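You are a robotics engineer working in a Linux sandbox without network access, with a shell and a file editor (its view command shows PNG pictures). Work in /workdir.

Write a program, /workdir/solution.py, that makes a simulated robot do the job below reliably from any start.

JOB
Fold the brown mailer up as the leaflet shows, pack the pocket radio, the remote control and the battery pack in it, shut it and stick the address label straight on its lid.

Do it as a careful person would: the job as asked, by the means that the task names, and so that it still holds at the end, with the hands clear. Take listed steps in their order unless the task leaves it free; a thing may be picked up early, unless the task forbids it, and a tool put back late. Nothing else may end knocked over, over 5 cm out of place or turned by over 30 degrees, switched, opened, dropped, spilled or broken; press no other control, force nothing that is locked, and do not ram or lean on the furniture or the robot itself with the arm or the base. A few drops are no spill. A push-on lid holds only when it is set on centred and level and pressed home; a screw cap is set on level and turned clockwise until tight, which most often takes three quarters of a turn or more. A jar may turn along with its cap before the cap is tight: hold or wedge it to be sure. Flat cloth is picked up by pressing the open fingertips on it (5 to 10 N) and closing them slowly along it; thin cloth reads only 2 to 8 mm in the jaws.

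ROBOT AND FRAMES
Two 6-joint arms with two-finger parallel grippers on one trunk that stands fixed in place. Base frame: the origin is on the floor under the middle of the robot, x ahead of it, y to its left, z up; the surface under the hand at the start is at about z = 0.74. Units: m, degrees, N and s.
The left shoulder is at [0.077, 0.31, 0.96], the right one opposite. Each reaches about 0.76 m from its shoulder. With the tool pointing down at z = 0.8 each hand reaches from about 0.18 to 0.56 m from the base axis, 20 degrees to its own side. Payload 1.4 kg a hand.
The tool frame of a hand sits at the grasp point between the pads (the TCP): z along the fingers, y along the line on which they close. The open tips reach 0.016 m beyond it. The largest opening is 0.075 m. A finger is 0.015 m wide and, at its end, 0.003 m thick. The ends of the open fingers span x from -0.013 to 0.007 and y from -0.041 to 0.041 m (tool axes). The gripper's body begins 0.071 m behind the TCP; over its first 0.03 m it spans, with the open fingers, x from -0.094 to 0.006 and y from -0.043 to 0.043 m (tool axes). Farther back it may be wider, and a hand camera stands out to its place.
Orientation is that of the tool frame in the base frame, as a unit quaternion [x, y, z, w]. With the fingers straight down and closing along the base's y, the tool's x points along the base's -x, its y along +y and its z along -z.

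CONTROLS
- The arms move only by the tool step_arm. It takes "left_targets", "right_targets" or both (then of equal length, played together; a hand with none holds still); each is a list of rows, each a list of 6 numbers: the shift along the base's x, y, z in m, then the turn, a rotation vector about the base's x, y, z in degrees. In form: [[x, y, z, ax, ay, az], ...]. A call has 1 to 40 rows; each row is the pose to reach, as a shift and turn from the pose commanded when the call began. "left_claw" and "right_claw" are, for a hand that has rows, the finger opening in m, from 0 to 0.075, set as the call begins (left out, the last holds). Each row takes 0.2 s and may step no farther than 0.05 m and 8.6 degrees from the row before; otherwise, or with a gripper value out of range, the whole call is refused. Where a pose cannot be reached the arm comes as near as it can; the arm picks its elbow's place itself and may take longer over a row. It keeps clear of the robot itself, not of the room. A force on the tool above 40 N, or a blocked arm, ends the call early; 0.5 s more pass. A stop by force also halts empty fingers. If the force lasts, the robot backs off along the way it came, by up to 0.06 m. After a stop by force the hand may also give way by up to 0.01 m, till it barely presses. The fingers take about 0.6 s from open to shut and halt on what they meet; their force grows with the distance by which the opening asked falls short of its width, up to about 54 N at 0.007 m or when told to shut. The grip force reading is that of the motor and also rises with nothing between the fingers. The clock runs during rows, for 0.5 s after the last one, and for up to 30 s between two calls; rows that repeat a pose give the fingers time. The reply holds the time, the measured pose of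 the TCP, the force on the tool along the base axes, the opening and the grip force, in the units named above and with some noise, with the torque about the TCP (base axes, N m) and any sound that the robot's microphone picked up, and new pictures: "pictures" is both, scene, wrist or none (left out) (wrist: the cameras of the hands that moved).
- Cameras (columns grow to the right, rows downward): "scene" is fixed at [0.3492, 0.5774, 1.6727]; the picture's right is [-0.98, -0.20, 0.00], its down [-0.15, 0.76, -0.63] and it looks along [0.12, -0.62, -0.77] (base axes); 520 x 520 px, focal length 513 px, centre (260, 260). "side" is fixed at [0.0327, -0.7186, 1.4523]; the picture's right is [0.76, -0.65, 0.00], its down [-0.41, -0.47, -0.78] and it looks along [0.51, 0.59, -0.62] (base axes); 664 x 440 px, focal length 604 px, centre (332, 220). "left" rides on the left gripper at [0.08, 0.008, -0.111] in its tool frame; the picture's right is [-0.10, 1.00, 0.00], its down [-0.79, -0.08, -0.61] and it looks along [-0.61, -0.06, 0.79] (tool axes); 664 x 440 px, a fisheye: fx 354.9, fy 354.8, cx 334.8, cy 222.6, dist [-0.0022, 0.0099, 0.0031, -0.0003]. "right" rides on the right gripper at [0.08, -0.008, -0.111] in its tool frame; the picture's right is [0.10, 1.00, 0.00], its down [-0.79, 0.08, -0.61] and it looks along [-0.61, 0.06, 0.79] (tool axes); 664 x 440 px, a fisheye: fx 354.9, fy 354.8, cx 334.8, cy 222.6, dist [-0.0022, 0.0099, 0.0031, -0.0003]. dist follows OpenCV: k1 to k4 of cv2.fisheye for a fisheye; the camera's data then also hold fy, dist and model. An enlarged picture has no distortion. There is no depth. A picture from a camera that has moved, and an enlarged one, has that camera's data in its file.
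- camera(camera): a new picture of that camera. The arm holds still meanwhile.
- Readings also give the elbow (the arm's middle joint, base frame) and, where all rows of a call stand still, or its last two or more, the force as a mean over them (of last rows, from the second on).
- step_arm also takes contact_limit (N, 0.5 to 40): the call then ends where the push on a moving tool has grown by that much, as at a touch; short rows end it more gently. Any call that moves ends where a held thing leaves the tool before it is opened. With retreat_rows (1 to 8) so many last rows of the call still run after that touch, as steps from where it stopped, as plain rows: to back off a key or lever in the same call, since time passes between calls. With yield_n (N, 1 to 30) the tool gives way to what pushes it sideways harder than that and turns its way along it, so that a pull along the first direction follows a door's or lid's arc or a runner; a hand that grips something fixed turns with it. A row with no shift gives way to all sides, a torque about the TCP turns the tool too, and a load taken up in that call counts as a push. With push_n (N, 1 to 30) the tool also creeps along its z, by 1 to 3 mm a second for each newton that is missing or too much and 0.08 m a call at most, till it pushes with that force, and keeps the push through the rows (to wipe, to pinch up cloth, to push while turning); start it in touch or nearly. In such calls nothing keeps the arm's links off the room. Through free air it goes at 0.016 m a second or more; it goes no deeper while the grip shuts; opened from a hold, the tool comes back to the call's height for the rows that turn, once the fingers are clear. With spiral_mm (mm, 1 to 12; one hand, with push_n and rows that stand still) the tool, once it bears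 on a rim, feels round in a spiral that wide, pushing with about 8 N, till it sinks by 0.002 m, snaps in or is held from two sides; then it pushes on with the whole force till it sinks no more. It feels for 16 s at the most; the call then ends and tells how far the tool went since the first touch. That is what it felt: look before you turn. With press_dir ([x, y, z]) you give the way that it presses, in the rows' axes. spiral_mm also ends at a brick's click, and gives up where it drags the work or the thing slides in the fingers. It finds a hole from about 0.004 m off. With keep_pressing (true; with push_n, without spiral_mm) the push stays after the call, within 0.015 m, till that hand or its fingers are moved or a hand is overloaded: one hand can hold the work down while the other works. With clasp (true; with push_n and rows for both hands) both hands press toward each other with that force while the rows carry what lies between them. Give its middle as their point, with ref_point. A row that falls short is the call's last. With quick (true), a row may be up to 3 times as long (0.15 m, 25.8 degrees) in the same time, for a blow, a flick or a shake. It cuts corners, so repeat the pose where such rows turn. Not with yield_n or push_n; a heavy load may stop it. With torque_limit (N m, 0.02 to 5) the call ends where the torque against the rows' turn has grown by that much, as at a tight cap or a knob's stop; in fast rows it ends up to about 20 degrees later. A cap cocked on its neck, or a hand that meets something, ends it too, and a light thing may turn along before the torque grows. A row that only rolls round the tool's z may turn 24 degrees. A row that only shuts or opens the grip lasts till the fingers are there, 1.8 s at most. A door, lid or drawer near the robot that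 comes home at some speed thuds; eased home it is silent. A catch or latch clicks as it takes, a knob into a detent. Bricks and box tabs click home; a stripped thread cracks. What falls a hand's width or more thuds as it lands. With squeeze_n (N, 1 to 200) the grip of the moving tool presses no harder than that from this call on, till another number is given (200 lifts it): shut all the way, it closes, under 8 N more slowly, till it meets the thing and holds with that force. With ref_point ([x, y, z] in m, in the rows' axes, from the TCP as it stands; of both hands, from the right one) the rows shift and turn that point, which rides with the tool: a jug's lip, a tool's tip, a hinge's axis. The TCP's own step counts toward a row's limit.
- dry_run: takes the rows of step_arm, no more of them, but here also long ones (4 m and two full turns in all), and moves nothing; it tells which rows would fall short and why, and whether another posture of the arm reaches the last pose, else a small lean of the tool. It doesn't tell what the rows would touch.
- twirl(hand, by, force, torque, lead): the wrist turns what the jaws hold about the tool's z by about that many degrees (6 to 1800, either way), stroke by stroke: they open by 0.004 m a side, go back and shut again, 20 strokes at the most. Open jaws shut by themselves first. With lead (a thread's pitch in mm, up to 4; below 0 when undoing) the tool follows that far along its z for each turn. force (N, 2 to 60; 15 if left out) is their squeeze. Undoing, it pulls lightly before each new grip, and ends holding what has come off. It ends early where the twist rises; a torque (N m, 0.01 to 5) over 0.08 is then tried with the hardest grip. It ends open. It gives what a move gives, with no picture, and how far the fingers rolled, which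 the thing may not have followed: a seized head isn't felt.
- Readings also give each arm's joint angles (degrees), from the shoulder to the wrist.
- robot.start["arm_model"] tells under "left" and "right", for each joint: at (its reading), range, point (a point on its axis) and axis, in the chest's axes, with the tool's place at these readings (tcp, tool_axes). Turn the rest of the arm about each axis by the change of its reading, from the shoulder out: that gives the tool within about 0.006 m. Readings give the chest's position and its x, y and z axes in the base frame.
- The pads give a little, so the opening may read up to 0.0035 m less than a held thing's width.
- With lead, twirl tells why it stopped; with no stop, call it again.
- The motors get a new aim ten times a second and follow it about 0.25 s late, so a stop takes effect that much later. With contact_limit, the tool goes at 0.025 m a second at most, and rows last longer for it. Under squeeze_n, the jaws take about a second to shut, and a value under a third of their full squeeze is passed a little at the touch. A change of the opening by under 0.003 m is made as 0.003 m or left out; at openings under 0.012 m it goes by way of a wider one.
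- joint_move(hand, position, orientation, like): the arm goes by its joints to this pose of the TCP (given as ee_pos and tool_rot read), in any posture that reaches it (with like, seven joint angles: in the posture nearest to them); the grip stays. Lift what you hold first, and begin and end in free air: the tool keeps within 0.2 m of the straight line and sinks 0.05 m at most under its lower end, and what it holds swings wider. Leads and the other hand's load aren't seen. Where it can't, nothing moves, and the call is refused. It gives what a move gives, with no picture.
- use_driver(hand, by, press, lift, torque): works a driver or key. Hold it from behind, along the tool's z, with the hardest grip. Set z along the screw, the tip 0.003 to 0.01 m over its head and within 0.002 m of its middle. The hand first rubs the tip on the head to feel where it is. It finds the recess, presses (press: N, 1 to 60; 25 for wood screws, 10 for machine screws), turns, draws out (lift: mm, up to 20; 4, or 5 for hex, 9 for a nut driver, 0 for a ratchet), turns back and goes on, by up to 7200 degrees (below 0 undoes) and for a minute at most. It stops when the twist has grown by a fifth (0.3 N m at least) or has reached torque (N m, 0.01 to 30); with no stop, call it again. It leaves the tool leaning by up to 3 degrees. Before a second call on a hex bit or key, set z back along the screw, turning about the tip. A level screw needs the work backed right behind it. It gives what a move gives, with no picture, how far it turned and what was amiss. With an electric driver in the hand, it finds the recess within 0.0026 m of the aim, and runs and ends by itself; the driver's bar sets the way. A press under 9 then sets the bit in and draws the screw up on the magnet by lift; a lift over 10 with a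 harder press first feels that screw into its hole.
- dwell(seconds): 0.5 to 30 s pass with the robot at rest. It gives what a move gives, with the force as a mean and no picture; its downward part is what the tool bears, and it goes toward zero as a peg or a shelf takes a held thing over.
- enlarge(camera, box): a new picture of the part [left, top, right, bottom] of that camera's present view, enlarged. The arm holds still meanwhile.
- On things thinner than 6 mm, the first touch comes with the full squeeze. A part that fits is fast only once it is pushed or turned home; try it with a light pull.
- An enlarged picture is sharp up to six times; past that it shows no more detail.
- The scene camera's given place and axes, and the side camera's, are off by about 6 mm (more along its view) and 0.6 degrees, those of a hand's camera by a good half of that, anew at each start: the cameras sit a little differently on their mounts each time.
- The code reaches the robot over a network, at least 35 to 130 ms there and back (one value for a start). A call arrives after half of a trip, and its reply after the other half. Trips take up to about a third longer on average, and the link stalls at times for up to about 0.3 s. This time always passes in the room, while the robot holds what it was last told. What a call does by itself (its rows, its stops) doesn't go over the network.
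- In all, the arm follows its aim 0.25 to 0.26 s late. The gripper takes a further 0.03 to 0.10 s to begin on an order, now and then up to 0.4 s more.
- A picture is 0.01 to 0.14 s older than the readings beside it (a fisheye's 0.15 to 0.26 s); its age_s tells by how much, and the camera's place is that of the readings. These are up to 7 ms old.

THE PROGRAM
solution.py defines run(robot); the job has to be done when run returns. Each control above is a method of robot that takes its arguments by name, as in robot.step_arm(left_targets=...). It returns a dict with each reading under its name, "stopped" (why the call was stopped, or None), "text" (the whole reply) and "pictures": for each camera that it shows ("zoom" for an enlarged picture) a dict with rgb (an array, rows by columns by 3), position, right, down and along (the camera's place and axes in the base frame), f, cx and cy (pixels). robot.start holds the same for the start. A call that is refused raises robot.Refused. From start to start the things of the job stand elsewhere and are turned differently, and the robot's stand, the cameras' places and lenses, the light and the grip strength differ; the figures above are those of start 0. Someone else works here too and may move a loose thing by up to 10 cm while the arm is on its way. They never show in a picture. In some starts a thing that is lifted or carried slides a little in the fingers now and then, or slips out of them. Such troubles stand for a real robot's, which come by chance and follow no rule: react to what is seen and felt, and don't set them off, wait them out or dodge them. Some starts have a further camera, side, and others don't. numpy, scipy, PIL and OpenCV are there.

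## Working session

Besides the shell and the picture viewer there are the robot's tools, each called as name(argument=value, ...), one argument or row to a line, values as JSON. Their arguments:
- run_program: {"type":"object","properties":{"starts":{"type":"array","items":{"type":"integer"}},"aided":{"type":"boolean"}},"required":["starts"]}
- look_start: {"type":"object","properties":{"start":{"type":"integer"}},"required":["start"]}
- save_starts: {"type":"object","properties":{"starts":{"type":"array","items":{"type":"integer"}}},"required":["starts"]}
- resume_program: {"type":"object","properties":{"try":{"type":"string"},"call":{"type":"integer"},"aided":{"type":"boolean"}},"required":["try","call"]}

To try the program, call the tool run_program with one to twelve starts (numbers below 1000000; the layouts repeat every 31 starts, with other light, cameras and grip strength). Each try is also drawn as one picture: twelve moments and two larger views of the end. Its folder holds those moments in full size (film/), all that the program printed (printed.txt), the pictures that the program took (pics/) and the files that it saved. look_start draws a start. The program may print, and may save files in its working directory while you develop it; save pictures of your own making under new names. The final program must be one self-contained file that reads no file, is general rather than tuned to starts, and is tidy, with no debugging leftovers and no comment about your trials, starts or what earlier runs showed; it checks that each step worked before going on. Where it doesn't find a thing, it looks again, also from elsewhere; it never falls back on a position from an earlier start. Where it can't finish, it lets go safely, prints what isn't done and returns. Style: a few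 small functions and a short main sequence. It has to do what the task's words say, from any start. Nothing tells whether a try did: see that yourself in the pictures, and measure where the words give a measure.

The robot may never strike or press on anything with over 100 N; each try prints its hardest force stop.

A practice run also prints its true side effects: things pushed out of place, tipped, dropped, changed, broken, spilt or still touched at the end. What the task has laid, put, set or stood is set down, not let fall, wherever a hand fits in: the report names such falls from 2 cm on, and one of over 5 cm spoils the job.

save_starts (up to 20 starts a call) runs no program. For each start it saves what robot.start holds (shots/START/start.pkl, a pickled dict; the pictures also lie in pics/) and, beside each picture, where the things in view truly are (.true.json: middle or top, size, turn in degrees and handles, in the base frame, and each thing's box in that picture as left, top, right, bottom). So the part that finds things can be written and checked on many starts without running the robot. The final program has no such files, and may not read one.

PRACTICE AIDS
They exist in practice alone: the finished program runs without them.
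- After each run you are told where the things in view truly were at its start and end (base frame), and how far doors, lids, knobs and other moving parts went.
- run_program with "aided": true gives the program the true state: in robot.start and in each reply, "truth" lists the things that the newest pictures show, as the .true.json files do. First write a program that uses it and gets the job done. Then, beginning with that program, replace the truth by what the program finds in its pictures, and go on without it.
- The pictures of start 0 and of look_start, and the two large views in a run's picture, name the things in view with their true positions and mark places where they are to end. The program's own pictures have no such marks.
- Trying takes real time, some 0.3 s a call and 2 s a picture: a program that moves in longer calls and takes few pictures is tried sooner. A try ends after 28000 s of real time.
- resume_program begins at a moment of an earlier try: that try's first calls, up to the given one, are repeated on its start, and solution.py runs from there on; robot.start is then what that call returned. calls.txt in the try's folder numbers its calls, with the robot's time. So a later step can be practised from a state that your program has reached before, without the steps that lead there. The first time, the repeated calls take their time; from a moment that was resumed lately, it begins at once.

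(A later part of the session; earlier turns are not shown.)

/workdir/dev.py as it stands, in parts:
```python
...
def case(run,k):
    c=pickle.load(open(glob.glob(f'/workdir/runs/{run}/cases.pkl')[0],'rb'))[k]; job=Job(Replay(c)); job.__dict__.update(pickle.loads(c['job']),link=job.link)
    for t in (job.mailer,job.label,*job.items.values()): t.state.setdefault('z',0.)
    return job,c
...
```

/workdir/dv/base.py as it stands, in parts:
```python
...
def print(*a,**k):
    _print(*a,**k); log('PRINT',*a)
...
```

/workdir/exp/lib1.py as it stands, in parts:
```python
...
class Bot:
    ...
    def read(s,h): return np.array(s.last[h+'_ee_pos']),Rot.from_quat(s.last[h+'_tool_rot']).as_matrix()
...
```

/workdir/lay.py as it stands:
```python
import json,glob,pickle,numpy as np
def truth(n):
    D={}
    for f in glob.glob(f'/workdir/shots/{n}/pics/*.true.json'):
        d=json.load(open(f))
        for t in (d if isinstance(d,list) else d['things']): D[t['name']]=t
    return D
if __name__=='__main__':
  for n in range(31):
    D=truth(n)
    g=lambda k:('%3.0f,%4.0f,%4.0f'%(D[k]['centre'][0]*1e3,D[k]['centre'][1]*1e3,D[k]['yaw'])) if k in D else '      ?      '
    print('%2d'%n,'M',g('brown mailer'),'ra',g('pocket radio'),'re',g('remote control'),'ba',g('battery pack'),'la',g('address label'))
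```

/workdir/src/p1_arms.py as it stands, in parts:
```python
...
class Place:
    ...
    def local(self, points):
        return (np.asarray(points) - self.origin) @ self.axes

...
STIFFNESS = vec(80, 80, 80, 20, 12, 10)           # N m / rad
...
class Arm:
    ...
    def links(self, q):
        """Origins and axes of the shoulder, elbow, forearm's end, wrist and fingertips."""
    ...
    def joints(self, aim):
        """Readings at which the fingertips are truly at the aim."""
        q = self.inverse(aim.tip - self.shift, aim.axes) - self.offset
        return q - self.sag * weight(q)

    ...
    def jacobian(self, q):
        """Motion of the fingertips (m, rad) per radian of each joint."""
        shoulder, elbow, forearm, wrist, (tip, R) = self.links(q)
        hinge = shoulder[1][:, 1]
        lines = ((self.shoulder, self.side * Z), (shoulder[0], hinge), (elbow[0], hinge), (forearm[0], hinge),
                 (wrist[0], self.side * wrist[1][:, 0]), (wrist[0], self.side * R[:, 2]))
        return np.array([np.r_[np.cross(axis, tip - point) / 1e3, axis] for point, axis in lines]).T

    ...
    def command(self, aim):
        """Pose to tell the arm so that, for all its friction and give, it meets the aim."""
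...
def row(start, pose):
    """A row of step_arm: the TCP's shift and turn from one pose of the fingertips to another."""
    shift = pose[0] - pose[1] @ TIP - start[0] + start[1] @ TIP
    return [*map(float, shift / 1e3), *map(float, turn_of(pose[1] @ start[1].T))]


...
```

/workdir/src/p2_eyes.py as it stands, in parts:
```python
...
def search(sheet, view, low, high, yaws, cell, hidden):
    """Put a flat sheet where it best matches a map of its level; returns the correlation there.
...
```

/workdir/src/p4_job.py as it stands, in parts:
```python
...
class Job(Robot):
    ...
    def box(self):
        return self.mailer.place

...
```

```bash
cd /workdir && cat src/p4_job.py src/p9_main.py
```

```text
# ---------------------------------------------------------------- the job's state

SIZES = {"pocket radio": (90, 54, 16), "remote control": (124, 38, 16), "battery pack": (52, 30, 16)}


class Job(Robot):
    """The robot with what it knows of the mailer and the other things."""

    def __init__(self, link):
        super().__init__(link)
        self.mailer = Sheet("brown", mailer_panels(), 1.35, 2.7)
        self.fold, self.loose = self.mailer.state, {}
        keys = {place: (None, (0, 0), (1, 0), np.add(rectangle(6, 6), place))
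                for place in product(np.linspace(-52.2, 22.2, 7), (-10.4, 0, 10.4))}
        self.items = {"pocket radio": Sheet.plain("red", 90, 54, 8, 16), "remote control": Sheet("keys", keys, 16),
                      "battery pack": Sheet.plain("blue", 52, 30, 8, 12)}
        self.label = Sheet.plain("white", 100, 91, 75)
        self.label.yaws, self.label.least_match = (-135, -44), .55
        self.edge, self.views, self.last_taken = None, [], None

    @property
    def box(self):
        return self.mailer.place

    def tip(self, arm, at=(0, 0, 0)):
        """Where a point of a tool is in the mailer's frame."""
        return self.box.local(arm.point(at))

    def expect(self, name, angle, doubt=12):
        """Note what a fold should be by now; one with no doubt is fixed from here on."""
        self.fold[name] = angle
        self.loose = {key: value for key, value in (self.loose | {name: doubt}).items() if value}

    def look(self, *arms, or_else=()):
        """Correct the mailer's place and folds by what these hands' cameras show.

        or_else lists other states, as they would be had the last move failed.
        """
        self.views = [View(self, arm) for arm in arms or self.arms]
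        before, cover, results = dict(self.fold), coverage(self.mailer, self.views), []
        for guess in {}, *or_else:
            for shift, more, turn in (5, 1, 0), (20, 1.5, 0), (50, 1.5, 0), (50, 1.5, 25), (50, 1.5, -25):
                self.fold.update(before | guess)
                self.fold["yaw"] += turn
                folds = {name: more * doubt for name, doubt in (self.loose | dict.fromkeys(guess, 15)).items()}
                match = fit(self.mailer, self.views, folds | {"x": shift, "y": shift, "yaw": 1 + shift / 4})
                results.append((cover(self.fold) - 30 * bool(guess), match, dict(self.fold), dict(self.mailer.doubt)))
                if match > .85 - shift / 400:
                    break
        _, self.match, state, doubts = max(results, key=lambda result: result[0])
        self.fold.update(state if self.match > .6 else before)
        if self.match <= .6:
            raise Trouble("the mailer does not look as it should")
        self.loose = {name: max(4, doubts[name]) for name in self.loose}

    def ear_angle(self, name):
        """The fold of an ear, by its border against the card behind it; None if it isn't turned in."""
        angles = np.arange(36, 109, 3)
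        scores = np.array([self.views[0].contrast(self.mailer, self.fold | {name: angle}, name) for angle in angles])
        return angles[scores.argmax()] if scores.max() > np.median(scores) + .035 else None

    def review(self, *or_else):
        """Take both hands off to the sides and look."""
        self.step_back(*self.arms, claw=75)
        self.look(or_else=or_else)

    def lookout(self, arm):
        """A place beside and above the mailer from which a hand sees it."""
        place = Place(*np.clip(self.box.pose, (385, -100, -95), (450, 60, -85)))
        return place.aim((arm.side * 190, -35, 150), pointing(arm.side, 35, 12, -X))

    def step_back(self, *arms, claw=None):
        self.travel({arm: self.lookout(arm) for arm in arms}, claw=claw, rest=1)

    def let_go(self, arm, opening, up=80):
        self.go(arm, arm.aim.slack(), claw=opening, rest=2)
        self.go(arm, arm.aim.shifted(up * Z))

    def press(self, goals, force):
        """Come down slowly, each hand on its aim, and bear on what the fingertips meet."""
        self.move({arm: [aim.shifted(15 * Z)] for arm, aim in goals.items()})
        self.move({arm: [aim.shifted(-2 * Z)] for arm, aim in goals.items()}, step=5)
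        self.move({arm: [Aim(vec(*aim.tip[:2], arm.point()[2]), aim.axes, vec(0, 0, -force, 0, 0, 0))]
                   for arm, aim in goals.items()})


def viewpoint(job, arm, spot, height):
    """An aim with a clear way to it, from which a hand sees a thing at a spot above its fingers; or None."""
    outward, card = np.degrees(np.arctan2(*(spot - arm.shoulder[:2])[::-1])) / 2 - 90, job.mailer.posed(job.fold)[0]
    for turn, pitch in product((0, 45, 90), (0, -10, -20, -30)):
        tool = spin(2, outward + arm.side * turn) @ closing_x(1, 0, pitch)
        aim = Aim(vec(*spot, TABLE + height + 25) - tool @ (-42, 0, 138), tool, np.zeros(6))
        if headroom(job, arm, [aim], 75) > 24 and min(clearance(arm, at, 75, card) for at in arm.swing(aim, 6)) > 12:
            return aim
    return None


def settle(view, thing):
    """Correct a thing's place by a few millimetres."""
    thing.match = fit(thing, [view], {"x": 3, "y": 3, "yaw": 4}, (.5, .1), (5, 4, 3))


def seen_near(view, thing, spot, yaws, reach=130):
    """Whether a view shows a thing near a spot; if so, its place is set."""
    if search(thing, view, spot - reach, spot + reach, yaws, 2, .12) < .5:
        return False
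    settle(view, thing)
    return True


def lies_at(view, thing, pose, tolerance):
    """Whether a view shows such a thing at that pose, within so many mm and degrees."""
    thing = deepcopy(thing)
    thing.put(*pose)
    settle(view, thing)
    seen = thing.match > .33 or seen_near(view, thing, pose[:2], pose[2] + np.arange(-12, 13, 4))
    return seen and np.abs(thing.place.pose - pose).max() < tolerance


def spot_in(view, thing, spot):
    """Whether a view shows all of a thing clearly; the remote's keys fit both ways round, so its body decides."""
    if not seen_near(view, thing, spot, range(*thing.yaws, 4), 250):
        return False
    if thing.tint == "keys":
        body, (x, y, yaw) = Sheet.plain(None, 122, 36, 15), thing.place.pose
        flipped = dict(x=x - 30 * cos(yaw), y=y - 30 * sin(yaw), yaw=yaw + 180)
        if view.contrast(body, thing.state | flipped | {"face": 0}, "face") > view.contrast(body, thing.state | {"face": 0}, "face") + .02:
            thing.put(**flipped)
    return thing.match > thing.least_match and sample(view.clear, view.project(thing.posed(thing.state)[0])).mean() > .93


def find(job, arm, things, around):
    """Look from one spot after another, round a point, until each of the things is seen."""
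    for step in (0, 0), (80, -60), (-70, 40), (-160, -10), (50, 90), (-50, -110), (-90, 130), (130, 20), (-210, -70), (0, 170):
        spot = np.clip(around + vec(1, -arm.side) * step, (230, -600), (620, 600))
        if aim := viewpoint(job, arm, spot, max(thing.height for thing in things.values())):
            job.travel({arm: aim}, claw=75, rest=1)
            view = View(job, arm)
            things = {name: thing for name, thing in things.items() if not spot_in(view, thing, spot)}
        if not things:
            return
    raise Trouble("not found: " + ", ".join(things))


def survey(job):
    """Look at the flat mailer from many poses to learn where the hands truly are; find all things."""
    views = []
    for aims in zip(survey_poses(-1), survey_poses(1)):
        job.travel(dict(zip(job.arms, aims)), claw=75, rest=1)
        views += [View(job, arm) for arm in job.arms]
    calibrate(job, job.mailer, views)
    job.edge = table_edge(views)
    find(job, job.left, job.items, vec(470, 290))
    find(job, job.right, {"address label": job.label}, vec(480, -410))


def blocks(job):
    """The label feeder and the things that still lie on the table, each as its place and size."""
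    feeder = Place(*job.label.place.base(27 * Y)[:2], job.label.state["yaw"])
    return {name: (thing.place, SIZES[name]) for name, thing in job.items.items()} | {"feeder": (feeder, (124, 146, 75))}


def neighbours(job, but=None):
    """Points round the tops of those blocks."""
    tops = [(Sheet.plain(None, *size), place) for name, (place, size) in blocks(job).items() if name != but]
    return np.concatenate([np.zeros((1, 3))] + [top.posed(top.state | state_at(place.pose))[0] for top, place in tops])


def headroom(job, arm, aims, opening=0, but=None):
    """How far an arm at these aims stays from the other things, the trunk and its joints' limits."""
    trunk = list(product((115, 140, 163), range(-400, 401, 20), (815, 845, 868)))
    shoulder = [arm.shoulder + (125 * cos(a), 125 * sin(a), z) for a in range(-90, 91, 10) for z in (-90, -50, -15)]
    points = np.r_[neighbours(job, but), trunk, shoulder]
    return min(2 * arm.margin(*aims), *[clearance(arm, aim, opening, points) for aim in aims])


def leeway(job, start, goal):
    """How far the mailer stays from its neighbours at the goal and, less strictly, on its way there."""
    gaps = []
    for pose in np.linspace(start, goal, 6)[1:]:
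        card = job.mailer.posed(job.fold | state_at(pose))[0]
        card = card[card[:, 2] < TABLE + 25]
        gaps.append(min((abs(place.local(card)) - np.divide(size, 2))[:, :2].max(1).min() for place, size in blocks(job).values()))
    return min(gaps[-1], min(gaps) + 10)


def roomy_y(job, x, yaw, wish):
    """The y nearest the wish at which the mailer lies well clear of its neighbours."""
    return max(job.fold["y"] + np.arange(-60, 61, 10),
               key=lambda y: min(22, leeway(job, job.box.pose, (x, y, yaw))) - abs(y - wish) / 10)


# ---------------------------------------------------------------- the main sequence

def withdraw(job):
    """Open both hands a little and draw them back and up, clear of the mailer."""
    for arm in job.arms:
        for back, up in (0, 0), (25, 10), (20, 0), (0, 45), (0, 45), (0, 45):
            with suppress(Trouble):
                if arm.aim.tip[2] < TABLE + 145:
                    job.go(arm, arm.aim.shifted(up * Z - back * arm.aim.axes[:, 2]),
                           claw=None if back or up else arm.opening + 20, step=15, rest=1)


def attempt(job, step):
    """Do a step; after trouble let go, look afresh and go on with what is left of it."""
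    for tries_left in range(4, -1, -1):
        try:
            if tries_left < 4 and job.edge:
                job.loose = {name: max(10, doubt) for name, doubt in job.loose.items()}
                job.review(*STEPS[step])
            return step(job)
        except Trouble as trouble:
            print(f"{step.__name__}: {trouble}")
            withdraw(job)
            if not tries_left:
                raise


def states(names, *angles):
    return [dict(zip(names, row)) for row in angles]


STEPS = {       # each step, with the states in which trouble may leave the mailer
    survey: [],
    raise_walls: states(("front", "back"), (10, 0), (45, 0), (45, 45), (80, 45)),
    fold_left: states(("left outer", "front"), (0, 80), (40, 80)),
    fold_right: states(("right outer", "front"), (0, 80), (40, 80)),
    lock_left: states((*side_panels("left"), "back"), (42, 3, 0, 50), (47, 47, 47, 50), (90, 90, 90, 88)),
    lock_right: states(side_panels("right"), (42, 3, 0), (47, 47, 47), (90, 90, 90)),
    pack: [],
    shut: states(("lid", "flap", *WINGS), (2, 0, 0, 0), (15, 0, 55, 55), (27, 0, 86, 86), (60, 15, 86, 86),
                 (42, 65, 86, 86), (67, 105, 86, 86), (91, 89, 86, 86)),
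    lay_label: [],
    press_label: []}


def run(robot):
    job = Job(robot)
    for done, step in enumerate(STEPS):
        try:
            attempt(job, step)
        except Trouble:
            print("not done:", ", ".join(step.__name__ for step in list(STEPS)[done:]))
            return
    print("the mailer is folded, packed, shut and labelled")
```

```bash
cd /workdir && cat dev.py | head -80; ls runs/141_start95 runs/141_start95/film; ls runs/141_start95/pics | head -60; ./lg 141_start93 130 166 | cut -c1-200
```

```text
import pickle,glob,sys,time
for f in sorted(glob.glob('/workdir/src/p*.py')): exec(compile(open(f).read(),f,'exec'))
from lay import truth
np.set_printoptions(precision=2,suppress=True,linewidth=170)
class Still:
    def __init__(s,n): s.start=pickle.load(open(f'/workdir/shots/{n}/start.pkl','rb'))
def start(n):
    r=Robot(Still(n)); return r,[View(r,a,r.link.start['pictures'][a.name]) for a in r.arms]
def tile(ims,cols,fn='v/a.png',sc=1):
    ims=[cv2.resize(i,None,fx=sc,fy=sc,interpolation=cv2.INTER_AREA) for i in ims]; ims+=[ims[0]*0]*(-len(ims)%cols)
    cv2.imwrite(fn,np.vstack([np.hstack(ims[i:i+cols]) for i in range(0,len(ims),cols)])[...,::-1])
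def saved(run,n):
    r,_=start(n); K=pickle.load(open(f'runs/{run}_start{n}/views.pkl','rb')); V=[]
    for k in K[:14]:
        a=getattr(r,k['arm']); a.q,a.read,a.opening=k['q'],k['read'],75; r.other(a).q=k['other']; v=View(r,a,k['lens']); v.k=k; V.append(v)
    return r,V,Sheet('brown',mailer_panels(),1.35,2.7)
sys.modules['sol']=sys.modules[__name__]
class Replay:
    def __init__(s,c): s.start=Still(0).start; s.seen=list(c['seen'])
    def camera(s,camera):
        p=next(p for p in s.seen if p['arm']==camera); return {'pictures':{camera:dict(p['lens'],rgb=cv2.imdecode(p['jpg'],1))}}
def case(run,k):
    c=pickle.load(open(glob.glob(f'/workdir/runs/{run}/cases.pkl')[0],'rb'))[k]; job=Job(Replay(c)); job.__dict__.update(pickle.loads(c['job']),link=job.link)
    for t in (job.mailer,job.label,*job.items.values()): t.state.setdefault('z',0.)
    return job,c
def overlay(view,sheet,state=None,col=(0,255,0)):
    im=view.lens['rgb'].copy(); px=view.project(sheet.posed(state or sheet.state)[0])
    for k in range(len(sheet.panels)): cv2.polylines(im,[np.round((px[sheet.owner==k]-.5)*8).astype(np.int32)],True,col,1,cv2.LINE_AA,3)
    return im
def view_of(job,p):
    a=getattr(job,p['arm']); L=p['lens']
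    if 'q' in p: a.q,a.read=p['q'],p['read']
    else:
        Rc=np.array([L[k] for k in('right','down','along')]).T; r0=Robot(Still(0)); v0=View(r0,getattr(r0,p['arm']),r0.link.start['pictures'][p['arm']])
        R=Rc@v0.mount[1].T; tip=np.array(L['position'])*1e3-R@v0.mount[0]; a.read=(tip,R); a.q=a.inverse(tip,R)
    return View(job,a,dict(L,rgb=cv2.imdecode(p['jpg'],1)))
runs/141_start95:
calls.txt
cases.pkl
film
film.png
log.txt
marks.pkl
pics
printed.txt
solution.py

runs/141_start95/film:
00_0s.png
01_31s.png
02_55s.png
03_85s.png
04_113s.png
05_147s.png
06_187s.png
07_231s.png
08_291s.png
09_383s.png
10_482s.png
11_566s.png
000_left.json
000_left.png
000_right.json
000_right.png
000_scene.json
000_scene.png
000_side.json
000_side.png
002_left.json
002_left.png
003_right.json
003_right.png
006_left.json
006_left.png
007_right.json
007_right.png
009_left.json
009_left.png
010_right.json
010_right.png
013_left.json
013_left.png
014_right.json
014_right.png
016_left.json
016_left.png
017_right.json
017_right.png
020_left.json
020_left.png
021_right.json
021_right.png
023_left.json
023_left.png
024_right.json
024_right.png
027_left.json
027_left.png
029_left.json
029_left.png
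032_left.json
032_left.png
034_left.json
034_left.png
036_left.json
036_left.png
039_left.json
039_left.png
041_right.json
041_right.png
043_right.json
043_right.png
047_left.json
047_left.png
048_right.json
048_right.png
058_left.json
058_left.png
059_right.json
059_right.png
 #131 t222 grab_front:1197 R[55 -47 121]>[56 -49 120] o35.0 f[-1 0 0] s3 
 #132 t224 grab_front:1198 R[55 -52 34]>[56 -55 34] o35.0 f[-1 0 0] s2 
 #133 t226 grab_front:1199 R[55 -52 34]>[57 -55 32] o2.1 f[-1 0 1] s1 
 #134 t226 slide:1054 R[57 -58 32]>[57 -60 33] o2.1 f[-3 2 -4] s3 
 #135 t228 slide:1056 R[57 -58 32]>[57 -60 32] o2.1 f[-2 1 -1] s5 
 #136 t229 steady:1062 R[57 -58 32]>[57 -61 31] o2.1 f[-1 1 -10] s12 
LOOK 11 #137 steady:1063 m0.95 0.1s [395. -115.7 -90.] > [394. -115.8 -90.4] err [-6. -8.8 -1.4] fr=83>82(83)~1 ba=52>52(49)~1 Lfrea=-40>-40(-43)~1 Rfrea=-38>-38(-40)~1
 #138 t232 fold_front_ear:1252 L[-93 -98 107]>[-94 -99 106] o0.0 f[-1 0 1] s3 other s11
 #139 t234 fold_front_ear:1253 L[-93 -89 31]>[-95 -89 31] o0.0 f[1 1 -2] s3 other s11
 #140 t238 fold_front_ear:1254 L[-72 -39 37]>[-74 -43 37] o0.0 f[2 -1 -2] s3 other s11
 #141 t241 fold_front_ear:1255 L[-121 -46 113]>[-123 -46 113] o0.0 f[0 0 0] s3 other s11
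 #142 t244 fold_side:1285 L[-206 -35 150]>[-207 -34 151] o74.6 f[0 0 0] s3 other s11
 #143 t245 steady:1062 R[58 -58 32]>[58 -60 31] o2.1 f[-1 0 -10] s12 
LOOK 12 #144 steady:1063 m0.97 0.1s [394. -115.8 -90.4] > [394.9 -116.9 -91.2] err [-6.1 -8.9 -1.2] fr=82>82(82)~2 ba=52>52(49)~1 Lfrea=80>80(87)~1 Rfrea=-38>-38(-40)~1
EAR left front ear 87 87.4
 #145 t247 fold_back_ear:1235 L[-187 88 97]>[-188 93 99] o0.0 f[0 -1 0] s3 other s11
 #146 t249 fold_back_ear:1236 L[-132 88 12]>[-133 87 12] o0.0 f[0 -1 0] s4 other s9
 #147 t255 fold_back_ear:1237 L[-67 54 40]>[-59 55 42] o0.0 f[-1 -1 1] s3 other s11
 #148 t259 fold_back_ear:1239 L[-141 55 84]>[-141 53 81] o0.0 f[-2 -2 1] s2 other s9
 #149 t260 fold_side:1285 L[-207 -35 150]>[-208 -37 150] o75.0 f[-2 -1 2] s2 other s10
 #150 t261 steady:1062 R[58 -58 32]>[58 -59 31] o2.1 f[0 -1 -8] s9 
LOOK 13 #151 steady:1063 m0.87 0.1s [394.9 -116.9 -91.2] > [395.3 -117.3 -91.] err [-5.7 -8.3 -1.] fr=82>81(82)~2 ba=52>52(49)~1 Lfrea=87>87(87)~1 Rfrea=-38>-38(-40)~1 Lb
EAR left back ear 42 None
 #152 t263 fold_back_ear:1235 L[-192 70 112]>[-193 69 111] o0.0 f[-1 0 0] s4 other s8
 #153 t265 fold_back_ear:1236 L[-137 70 27]>[-136 69 26] o0.0 f[0 0 0] s4 other s10
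 #154 t271 fold_back_ear:1237 L[-64 56 38]>[-59 59 40] o0.0 f[0 0 0] s4 other s10
 #155 t274 fold_back_ear:1239 L[-141 55 84]>[-142 53 81] o0.0 f[-2 -2 1] s2 other s8
 #156 t276 fold_side:1285 L[-207 -35 150]>[-209 -36 150] o75.0 f[-1 0 1] s3 other s9
 #157 t277 steady:1062 R[58 -58 32]>[58 -60 31] o2.1 f[0 -1 -7] s9 
LOOK 14 #158 steady:1063 m0.88 0.1s [395.3 -117.3 -91.] > [395.1 -117.6 -91.1] err [-5.9 -8.6 -1.1] fr=81>81(82)~2 ba=52>51(48)~1 Lfrea=87>87(87)~1 Rfrea=-38>-38(-40)~1 L
EAR left back ear 42 None
 #159 t278 fold_back_ear:1235 L[-192 71 111]>[-192 69 110] o0.0 f[-1 0 0] s4 other s8
 #160 t280 fold_back_ear:1236 L[-137 71 26]>[-136 68 25] o0.0 f[-2 -1 0] s4 other s9
 #161 t286 fold_back_ear:1237 L[-63 59 36]>[-59 61 37] o0.0 f[0 0 0] s3 other s10
 #162 t289 fold_back_ear:1239 L[-141 56 83]>[-141 54 80] o0.0 f[-3 -2 2] s2 other s9
 #163 t291 fold_side:1285 L[-208 -35 150]>[-208 -37 149] o74.5 f[-2 -1 2] s1 other s10
 #164 t292 steady:1062 R[58 -58 32]>[58 -60 31] o2.1 f[0 -1 -8] s8 
LOOK 15 #165 steady:1063 m0.89 0.1s [395.1 -117.6 -91.1] > [395.5 -118. -91.1] err [-5.5 -9. -1.1] fr=81>81(82)~2 ba=51>50(47)~1 Lfrea=87>87(87)~1 Rfrea=-38>-38(-40)~1 Lb
EAR left back ear 45 None
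PRINT fold_left: the left back ear would not fold
 #166 t293 withdraw:1857 R[57 -58 32]>[61 -62 29] o22.1 f[-1 0 2] s2 
```

```bash
cd /workdir && for f in runs/13[5-9]_start*/log.txt runs/141_start*/log.txt; do python3 - $f <<'E'
import sys,re
L=open(sys.argv[1]).read().split('\n')
look=None; out=[]
for i,l in enumerate(L):
    if l.startswith('LOOK'): look=l
    if 'fold_back_ear' in l and l.startswith('  #') and re.search(r'fold_back_ear:\d+<.* L\[|fold_back_ear:\d+ L\[',l):
        out.append((l,look,i))
if len(out)>=3:
    l,look,i=out[2]
    m=re.search(r'> (\[.*?\]) err (\[.*?\])',look); b=re.search(r'ba=\S+',look)
    nxt=next((x for x in L[i:] if x.startswith('EAR')),'')
    print(sys.argv[1][5:-8],re.sub(r' +',' ',m[1]),re.sub(r' +',' ',m[2]),b[0],re.sub(r' +',' ',l[l.index(' L['):])[:48],nxt[18:])
E
done
```

```text
135_start0 [ 398.6 -111.4 -90.3] [-3.4 -8.4 -0.3] ba=52>53(49)~1  L[-67 53 40]>[-55 60 49] o0.0 f[ 0 0 -1] s4 oth 81 None
135_start11 [397.5 -70.6 -90.8] [ 0.5 -2.6 0.2] ba=51>51(48)~1  L[-67 54 40]>[-57 60 47] o0.0 f[ 0 1 -1] s3 oth 81 None
135_start12 [ 396.1 -156.8 -90.4] [-1.9 -3.8 -0.4] ba=52>52(49)~0  L[-67 53 40]>[-61 56 46] o0.0 f[ 0 1 -2] s4 oth 81 None
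135_start2 [ 396.8 -128. -90.9] [-3.2 -6. -0.9] ba=50>50(48)~1  L[-67 55 40]>[-57 60 48] o0.0 f[ 0 0 -1] s3 oth 81 None
135_start4 [ 396.8 -144.7 -89.9] [-1.2 2.3 1.1] ba=52>52(50)~1  L[-67 53 40]>[-59 59 45] o0.0 f[ 0 0 -1] s4 oth 84 None
135_start6 [ 398.5 -161.4 -90.2] [ 5.5 2.6 -0.2] ba=51>51(48)~0  L[-67 54 40]>[-61 60 44] o0.0 f[ 0 0 -1] s4 oth 81 None
135_start9 [ 397.6 -133.9 -91.6] [0.6 3.1 0.4] ba=52>53(50)~0  L[-67 53 40]>[-58 59 48] o0.0 f[ 0 0 -1] s4 oth 81 None
136_start17 [416.5 -75.3 -90.8] [-3.5 -3.3 -0.8] ba=50>50(48)~1  L[-67 55 40]>[-59 58 45] o0.0 f[ 0 1 -2] s5 oth 84 None
136_start19 [395.6 13.3 -91.5] [-6.4 -0.7 -0.5] ba=51>51(49)~1  L[-67 54 40]>[-59 59 45] o0.0 f[ 1 1 -1] s4 oth 84 None
136_start20 [420.2 -74.2 -91.3] [ 0.2 -2.2 -0.3] ba=53>53(50)~1  L[-67 53 40]>[-56 59 48] o0.0 f[ 0 1 -1] s4 oth 81 None
136_start25 [396.8 -73.5 -90.5] [ 9.8 -2.5 -0.5] ba=51>51(48)~1  L[-67 54 40]>[-56 61 48] o0.0 f[ 0 0 -1] s4 oth 84 None
136_start27 [395.6 1.7 -90.6] [ 0.6 -0.3 0.4] ba=49>50(48)~1  L[-67 55 40]>[-59 61 45] o0.0 f[ 1 1 -1] s4 oth 84 None
136_start28 [ 395. -146.6 -90. ] [-8. -2.6 0. ] ba=51>52(48)~1  L[-67 54 40]>[-60 59 44] o0.0 f[ 0 0 -1] s4 oth 81 None
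136_start3 [398.5 -71.7 -90.5] [ 1.5 -0.7 -0.5] ba=51>51(49)~1  L[-67 54 40]>[-56 60 49] o0.0 f[ 1 1 -2] s4 oth 81 None
138_start10 [400.3 -69.1 -91.4] [-1.7 -1.1 -0.4] ba=53>53(50)~1  L[-67 53 40]>[-57 60 48] o0.0 f[ 0 0 -1] s3 oth 81 None
138_start13 [400.6 -68.9 -90.5] [-10.4 -3.9 -0.5] ba=52>52(49)~1  L[-67 54 40]>[-57 59 47] o0.0 f[ 0 0 -1] s3 oth 81 None
138_start15 [ 399.6 -117.3 -90.5] [ 2.6 -5.3 -0.5] ba=52>53(50)~1  L[-67 53 40]>[-57 59 49] o0.0 f[ 0 0 -1] s5 oth 81 None
138_start16 [397.2 -28. -90.8] [ 2.2 -0. 0.2] ba=49>50(48)~1  L[-67 55 40]>[-58 60 46] o0.0 f[ 1 1 -2] s4 oth 84 None
138_start21 [394.9 -97.4 -90.1] [-2.1 -5.4 -0.1] ba=51>51(49)~1  L[-67 54 40]>[-58 59 47] o0.0 f[ 0 1 -1] s5 oth 81 None
138_start22 [400.7 -67.1 -92.1] [ 0.7 -7.1 -0.1] ba=51>53(50)~1  L[-67 53 40]>[-56 60 47] o0.0 f[ 0 1 -1] s3 oth 84 None
139_start107 [398.3 -89.5 -90.9] [ 2.3 -1.5 0.1] ba=52>52(50)~1  L[-67 53 40]>[-57 59 49] o0.0 f[ 1 1 -2] s4 oth 81 None
139_start116 [396.3 -75.5 -91. ] [-14.7 -1.5 -0. ] ba=51>52(48)~1  L[-67 54 40]>[-56 58 49] o0.0 f[ 0 2 -2] s3 oth 81 None
139_start117 [399.3 -11.7 -90.9] [-2.7 -5.7 -0.9] ba=50>51(49)~1  L[-67 54 40]>[-59 59 45] o0.0 f[ 0 0 -1] s3 oth 81 None
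139_start119 [397.9 52.7 -91.2] [-2.1 -3.3 -0.2] ba=48>49(48)~1  L[-67 55 40]>[-61 60 43] o0.0 f[ 1 2 -2] s3 oth 81 None
139_start122 [399.2 -66.5 -90.8] [ 3.2 -1.5 0.2] ba=51>51(49)~1  L[-67 54 40]>[-56 61 49] o0.0 f[ 1 2 -2] s4 oth 81 None
139_start123 [ 396.5 -136.7 -90.6] [-2.5 2.3 0.4] ba=51>52(49)~1  L[-67 54 40]>[-59 59 45] o0.0 f[ 0 0 -1] s3 oth 84 None
139_start96 [396. -68.5 -91.2] [ 1. -1.5 -0.2] ba=52>53(50)~1  L[-67 53 40]>[-56 59 49] o0.0 f[ 0 1 -2] s3 oth 81 None
139_start99 [ 398.8 -170.7 -90.4] [6.8 3.3 0.6] ba=52>53(50)~0  L[-67 53 40]>[-57 60 49] o0.0 f[ 0 2 -1] s4 oth 81 None
141_start100 [399.1 -97.7 -91.1] [ 2.1 1.3 -0.1] ba=51>52(49)~1  L[-67 54 40]>[-57 57 45] o0.0 f[ 0 0 -1] s4 oth 81 None
141_start116 [394.1 -74.9 -90. ] [-13.9 -0.9 0. ] ba=50>52(48)~1  L[-67 54 40]>[-56 59 44] o0.0 f[ 0 0 -1] s4 oth 45 None
141_start93 [ 394.9 -116.9 -91.2] [-6.1 -8.9 -1.2] ba=52>52(49)~1  L[-67 54 40]>[-59 55 42] o0.0 f[-1 -1 1] s3 oth 42 None
141_start94 [396.4 -17.1 -90.8] [4.4 0.9 0.2] ba=51>52(50)~1  L[-67 54 40]>[-59 60 47] o0.0 f[ 0 1 -2] s4 oth 84 None
141_start95 [ 397.8 -127.8 -91.5] [-4.2 -6.8 -0.5] ba=51>52(48)~1  L[-67 54 40]>[-60 57 44] o0.0 f[ 1 1 -1] s2 oth 42 None
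141_start97 [ 398.9 -151.5 -91.2] [-1.1 4.5 0.8] ba=51>51(48)~0  L[-67 54 40]>[-60 59 46] o0.0 f[ 0 0 -1] s4 oth 81 None
141_start98 [398.5 -71.2 -91.3] [-6.5 0.8 -0.3] ba=52>53(50)~1  L[-67 53 40]>[-59 60 46] o0.0 f[ 0 1 -1] s3 oth 84 None
141_start99 [ 399.7 -162.4 -90.2] [ 6.7 2.6 -0.2] ba=52>53(50)~0  L[-67 53 40]>[-59 59 46] o0.0 f[ 0 2 -1] s4 oth 42 None
```

```bash
cd /workdir && diff runs/139_start99/solution.py runs/141_start99/solution.py; for r in 139_start99 141_start99 139_start116 141_start116; do echo $r; grep -A0 'fold_back_ear' runs/$r/log.txt | head -4 | sed 's/<[a-z_]*:[0-9]*//g; s/  */ /g'; grep '^EAR left back' runs/$r/log.txt; done
```

```text
114c114
< MOST_GIVE, MOST_OFFSET = 7.6, .125                # with more (degrees, m), the arm counts as blocked
---
> MOST_OFFSET = .086                                # m along any axis; with much more, the arm counts as blocked
236,239c236,238
<         J = self.jacobian(q)
<         give = np.degrees(J.T @ aim.load / STIFFNESS)
<         give /= max(1, abs(give[:3]).max() / MOST_GIVE, np.linalg.norm(J[:3] @ np.radians(give)) / MOST_OFFSET)
<         return self.links(np.clip(q + self.lead + give, *(JOINT_RANGE + (-1, 1)).T))[-1]
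---
>         give = self.lead + np.degrees(self.jacobian(q).T @ aim.load / STIFFNESS)
>         give /= max(1, np.abs(row(self.links(q)[-1], self.links(q + give)[-1])[:3]).max() / MOST_OFFSET)
>         return self.links(np.clip(q + give, *(JOINT_RANGE + (-1, 1)).T))[-1]
375c374
<         self.state = dict.fromkeys(["x", "y", "yaw", *panels], 0.0)
---
>         self.state = dict.fromkeys(["x", "y", "z", "yaw", *panels], 0.0)
392c391
<         return Place(self.state["x"], self.state["y"], self.state["yaw"])
---
>         return Place(self.state["x"], self.state["y"], self.state["yaw"], TABLE + self.state["z"])
395c394
<         self.state.update(x=x, y=y, yaw=yaw)
---
>         self.state.update(x=x, y=y, z=0.0, yaw=yaw)
400c399
<         frames = {None: (spin(2, state["yaw"]), vec(state["x"], state["y"], TABLE + self.height))}
---
>         frames = {None: (spin(2, state["yaw"]), vec(state["x"], state["y"], TABLE + self.height + state["z"]))}
1499c1498
<         if arm.margin(above) > 2:
---
>         if arm.margin(above) > 4:
1746c1745
<     return job.label.place.aim(turn @ (22 * arm.side, -31.5 - back, 6) + (20 * arm.side, 0, 75 + up),
---
>     return job.label.place.aim(turn @ (22 * arm.side, -29 - back, 5.5) + (20 * arm.side, 0, 75 + up),
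1762,1763c1761,1762
<         aims = [corner_aim(job, arm, pitch, *stage) for stage in ((0, 0, 22), (0, 70, 22), *PEEL[2::2])]
<         return min(25, headroom(job, arm, aims, 26, "feeder")) - abs(pitch - 20) / 5 + 3 * arm.side
---
>         aims = [corner_aim(job, arm, pitch, *stage) for stage in ((0, 0, 24), (0, 70, 24), *PEEL[2::2])]
>         return min(25, headroom(job, arm, aims, 36, "feeder")) - abs(pitch - 20) / 5 + 3 * arm.side
1769c1768
<         room = min(headroom(job, arm, aims, 8), clearance(arm, corner_aim(job, arm, pitch, 0, 0, 22), 26, card))
---
>         room = min(headroom(job, arm, aims, 8), clearance(arm, corner_aim(job, arm, pitch, 0, 0, 24), 36, card))
1780,1782c1779,1782
<     job.travel({arm: aim(0, 70, 22)}, claw=26, rest=1)
<     view, before = View(job, arm), job.label.place.pose
<     if not lies_at(view, job.label, before, 14):
---
>     job.travel({arm: aim(0, 70, 24)}, claw=36, rest=1)
>     before = job.label.place.pose
>     match = fit(job.label, [View(job, arm)], dict(x=6, y=6, z=6, yaw=3), (.5, .1), (12, 8, 5, 4, 3))
>     if match < .55 or abs(job.label.place.pose - before).max() > 16:
1784,1788c1784,1787
<     settle(view, job.label)
<     job.label.put(*(before + job.label.place.pose) / 2)
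<     job.go(arm, aim(0, 0, 22), step=15)
<     job.go(arm, aim(), step=8)
<     job.go(arm, claw=0, squeeze=200, rest=4)
---
>     job.go(arm, aim(0, -3, 24), step=15, rest=1)
>     arm.trim()
>     job.go(arm, aim(0, -3), step=8)
>     job.go(arm, aim(), claw=0, squeeze=200, rest=5)
139_start99
 #178 t304 fold_back_ear:1236 L[-187 88 98]>[-186 91 99] o0.0 f[ 4 3 -1] s6 other s11
 #179 t306 fold_back_ear:1237 L[-132 88 13]>[-129 89 15] o0.0 f[ 2 2 -1] s6 other s12
 #180 t312 fold_back_ear:1238 L[-67 53 40]>[-57 60 49] o0.0 f[ 0 2 -1] s4 other s12
 #181 t316 fold_back_ear:1240 L[-141 55 84]>[-140 56 83] o0.0 f[ 2 2 -1] s2 other s12
EAR left back ear 81 None
141_start99
 #178 t302 fold_back_ear:1235 L[-187 88 98]>[-184 92 102] o0.0 f[ 4 4 -1] s3 other s14
 #179 t304 fold_back_ear:1236 L[-132 88 13]>[-129 89 15] o0.0 f[ 1 1 -1] s6 other s12
 #180 t310 fold_back_ear:1237 L[-67 53 40]>[-59 59 46] o0.0 f[ 0 2 -1] s4 other s14
 #181 t314 fold_back_ear:1239 L[-141 54 84]>[-140 55 82] o0.0 f[0 1 0] s2 other s13
EAR left back ear 42 None
EAR left back ear 42 None
EAR left back ear 45 None
EAR left back ear 45 None
EAR left back ear 42 None
EAR left back ear 42 None
EAR left back ear 45 None
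EAR left back ear 87 None
139_start116
 #157 t270 fold_back_ear:1236 L[-187 88 97]>[-189 89 99] o0.0 f[2 1 0] s6 other s7
 #158 t272 fold_back_ear:1237 L[-132 88 12]>[-131 86 12] o0.0 f[1 1 0] s7 other s8
 #159 t278 fold_back_ear:1238 L[-67 54 40]>[-56 58 49] o0.0 f[ 0 2 -2] s3 other s10
 #160 t281 fold_back_ear:1240 L[-141 55 84]>[-143 56 84] o0.0 f[ 1 0 -1] s3 other s9
EAR left back ear 81 None
141_start116
 #157 t269 fold_back_ear:1235 L[-187 88 97]>[-190 88 99] o0.0 f[2 1 0] s6 other s8
 #158 t270 fold_back_ear:1236 L[-132 88 12]>[-128 90 13] o0.0 f[0 0 0] s1 other s8
 #159 t277 fold_back_ear:1237 L[-67 54 40]>[-56 59 44] o0.0 f[ 0 0 -1] s4 other s8
 #160 t280 fold_back_ear:1239 L[-141 55 84]>[-141 56 84] o0.0 f[0 1 0] s3 other s9
EAR left back ear 45 None
EAR left back ear 84 None
```

```bash
cd /workdir && for r in 139_start116 141_start116; do ./lg $r 0 160 | sed 's/[a-z_]*:[0-9]* / /' > /tmp/$r.txt; done; diff /tmp/139_start116.txt /tmp/141_start116.txt | head -20; echo; grep -n 'fold_front_ear' runs/139_start116/log.txt | head -4 | sed 's/<[a-z_]*:[0-9]*//g; s/  */ /g'; grep -n 'fold_front_ear' runs/141_start116/log.txt | head -4| sed 's/<[a-z_]*:[0-9]*//g; s/  */ /g'; sed -n '157,161p' runs/139_start116/calls.txt | cut -c1-600;  sed -n '157,161p' runs/141_start116/calls.txt | cut -c1-600
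```

```text
2,9c2,9
<  #1 t1  L[340 85 190]>[339 86 189] o75.0 f[0 0 1] s3 R[340 -175 190]>[341 -176 189] o75.0 f[0 0 1] s3 
<  #4 t4  L[400 65 130]>[399 67 128] o75.0 f[0 -1 0] s2 R[400 -155 130]>[399 -155 128] o75.0 f[-1 -1 1] s2 
<  #7 t8  L[440 70 125]>[439 71 125] o75.0 f[0 0 0] s2 R[440 -160 125]>[439 -159 125] o75.0 f[0 0 0] s2 
<  #10 t9  L[310 75 125]>[308 75 122] o75.0 f[0 1 2] s2 R[310 -165 125]>[308 -165 126] o75.0 f[0 0 -1] s3 
<  #13 t12  L[390 80 135]>[389 80 136] o75.0 f[3 -1 -2] s3 R[390 -170 135]>[389 -172 134] o75.0 f[0 0 0] s2 
<  #16 t16  L[360 75 125]>[359 76 125] o75.0 f[1 -1 -1] s3 R[360 -165 125]>[358 -165 123] o75.0 f[-1 -1 2] s1 
<  #19 t19  L[350 85 140]>[351 85 142] o75.0 f[0 0 -1] s4 R[350 -175 140]>[350 -173 140] o75.0 f[0 -1 1] s3 
<  #22 t31  L[-344 241 170]>[-348 241 169] o75.0 f[0 0 0] s3 
---
>  #1 t1  L[340 85 190]>[339 87 188] o75.0 f[0 0 1] s4 R[340 -175 190]>[341 -177 189] o75.0 f[0 0 0] s2 
>  #4 t4  L[400 65 130]>[399 67 128] o75.0 f[0 -1 0] s2 R[400 -155 130]>[398 -155 127] o75.0 f[-1 -1 1] s2 
>  #7 t8  L[440 70 125]>[439 71 126] o75.0 f[0 0 0] s4 R[440 -160 125]>[439 -159 127] o75.0 f[0 0 -1] s4 
>  #10 t10  L[310 75 125]>[308 75 122] o75.0 f[0 1 2] s3 R[310 -165 125]>[308 -166 127] o75.0 f[0 1 -2] s4 
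>  #13 t12  L[390 80 135]>[389 80 135] o75.0 f[3 -1 -1] s2 R[390 -170 135]>[390 -171 136] o75.0 f[1 0 0] s2 
>  #16 t16  L[360 75 125]>[358 76 124] o75.0 f[1 0 0] s4 R[360 -165 125]>[358 -165 124] o75.0 f[1 0 0] s1 
>  #19 t19  L[350 85 140]>[350 85 142] o75.0 f[0 0 -1] s4 R[350 -175 140]>[350 -173 142] o75.0 f[0 0 -1] s3 
>  #22 t30  L[-344 241 170]>[-348 241 170] o75.0 f[0 0 0] s4 
11,13c11,13
< NEAR -1  True [-69.2 -21.8] -93 m0.95

138: #150 t255 fold_front_ear:1253 L[-94 -98 107]>[-96 -99 107] o0.0 f[ 1 1 -1] s4 other s10
139: #151 t257 fold_front_ear:1254 L[-94 -89 31]>[-95 -90 31] o0.0 f[ 2 1 -3] s3 other s9
140: #152 t260 fold_front_ear:1255 L[-72 -39 37]>[-73 -43 38] o0.0 f[ 3 0 -3] s4 other s10
141: #153 t264 fold_front_ear:1256 L[-121 -46 113]>[-121 -47 113] o0.0 f[-1 0 1] s1 other s10
138: #150 t254 fold_front_ear:1252 L[-93 -98 107]>[-95 -98 107] o0.0 f[ 2 1 -2] s2 other s10
139: #151 t255 fold_front_ear:1253 L[-93 -89 31]>[-95 -89 32] o0.0 f[ 2 1 -3] s3 other s9
140: #152 t259 fold_front_ear:1254 L[-72 -39 37]>[-74 -44 37] o0.0 f[ 3 0 -3] s2 other s10
141: #153 t262 fold_front_ear:1255 L[-121 -46 113]>[-120 -46 113] o0.0 f[0 0 1] s2 other s9
157 270.0 s step_arm
158 271.8 s step_arm
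159 278.2 s step_arm
160 281.4 s step_arm
161 283.2 s step_arm
157 268.6 s step_arm
158 270.5 s step_arm
159 276.9 s step_arm
160 280.1 s step_arm
161 281.8 s step_arm
```

```bash
cd /workdir && cat > t3.py <<'E'
from dev import *
job,c=case('141_start95',11); job.fold.update(c['after'])
arm=job.left
aim=partial(ear_aim,job,arm)
arm.aim=aim(0,20)
for a in [aim(angle, 6, 2.5) for angle in np.arange(0, 81, 10)]+[aim(angle, 4, 4) for angle in np.linspace(90, 146, 6)]:
    p=arm.command(a); q=arm.joints(a)
    give=np.degrees(arm.jacobian(q).T @ a.load / STIFFNESS)
    print(job.box.local(a.tip).round(), q.round(), give, arm.lead, np.array(row(arm.links(q)[-1],p))*[1e3,1e3,1e3,1,1,1])
E
python3 t3.py
```

```text
[-132.   77.   21.] [18. 60. 82. 12. 41. 28.] [ 0.4  -0.26  0.18  0.76 -1.87  0.34] [ 0.41 -0.6   0.48 -0.35  0.11  0.3 ] [-8.69 -7.62  8.21 -1.46  1.21 -1.22]
[-132.   72.   25.] [18. 56. 88.  7. 43. 27.] [ 0.52 -0.27  0.15  0.64 -2.04  0.42] [ 0.41 -0.6   0.48 -0.35  0.4  -0.3 ] [-8.93 -8.2   7.59 -1.35  0.6  -1.66]
[-132.   67.   29.] [19. 53. 93.  2. 44. 27.] [ 0.63 -0.28  0.11  0.5  -2.14  0.49] [ 0.41 -0.6   0.48 -0.35  0.4  -0.3 ] [-9.35 -9.21  7.88 -1.45  0.5  -1.86]
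[-130.   62.   33.] [20. 50. 97. -3. 46. 27.] [ 0.72 -0.28  0.06  0.33 -2.17  0.54] [ 0.41 -0.6   0.48 -0.35  0.4  -0.3 ] [ -9.47 -10.04   8.08  -1.52   0.35  -2.01]
[-127.   58.   37.] [ 21.  48. 101.  -7.  49.  27.] [ 0.78 -0.28  0.    0.16 -2.15  0.57] [ 0.41 -0.6   0.48 -0.35  0.4  -0.3 ] [ -9.28 -10.68   8.22  -1.54   0.16  -2.11]
[-123.   53.   40.] [ 23.  43. 109. -17.  55.  26.] [ 0.82 -0.27 -0.08 -0.09 -2.08  0.6 ] [ 0.41 -0.6   0.48 -0.35  0.4  -0.3 ] [ -8.74 -11.47   8.36  -1.55  -0.13  -2.23]
[-119.   50.   43.] [ 26.  40. 115. -24.  63.  25.] [ 0.83 -0.26 -0.17 -0.32 -1.99  0.61] [ 0.41 -0.6   0.48 -0.35  0.4  -0.3 ] [ -7.85 -12.18   8.74  -1.6   -0.41  -2.26]
[-113.   47.   45.] [ 30.  38. 120. -29.  72.  24.] [ 0.82 -0.24 -0.26 -0.52 -1.88  0.6 ] [ 0.41 -0.6   0.48 -0.35  0.4  -0.3 ] [ -6.82 -12.77   9.24  -1.68  -0.64  -2.22]
[-107.   45.   47.] [ 33.  36. 122. -31.  81.  24.] [ 0.78 -0.22 -0.34 -0.67 -1.77  0.58] [ 0.41 -0.6   0.48 -0.35  0.4  -0.23] [ -5.82 -13.22   9.67  -1.81  -0.75  -2.09]
[-99.  44.  48.] [ 37.  36. 120. -27.  88.  26.] [ 1.14 -0.29 -0.64 -1.26 -2.61  0.89] [ 0.41 -0.6  -0.48  0.35  0.4   0.3 ] [ -3.89 -23.08  17.45  -3.54  -0.87  -2.6 ]
[-92.  44.  48.] [ 40.  36. 116. -21.  95.  28.] [ 0.98 -0.19 -0.69 -1.42 -2.32  0.84] [ 0.41  0.   -0.48  0.35  0.4   0.3 ] [ -3.4  -21.58  11.78  -3.23  -0.55  -2.14]
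[-85.  45.  47.] [ 42.  37. 112. -14. 101.  30.] [ 0.78 -0.08 -0.69 -1.54 -1.97  0.78] [ 0.41  0.6  -0.48  0.35  0.4   0.3 ] [ -2.87 -18.95   5.41  -2.73  -0.23  -1.61]
[-78.  47.  45.] [ 44.  39. 106.  -8. 104.  32.] [ 0.54  0.05 -0.63 -1.58 -1.5   0.68] [ 0.41  0.6  -0.48  0.35  0.4   0.3 ] [ -1.12 -16.21   3.66  -2.39  -0.37  -1.02]
[-72.  50.  43.] [ 45.  41. 100.  -1. 107.  34.] [ 0.29  0.18 -0.54 -1.58 -0.99  0.57] [ 0.41  0.6  -0.48  0.35  0.4   0.3 ] [  0.64 -12.77   1.59  -1.91  -0.52  -0.44]
[-67.  54.  40.] [ 45.  43.  96.   3. 108.  35.] [ 0.01  0.31 -0.42 -1.45 -0.42  0.42] [ 0.41  0.6  -0.48  0.35  0.4   0.3 ] [ 2.21 -8.46 -0.59 -1.24 -0.61  0.1 ]
```

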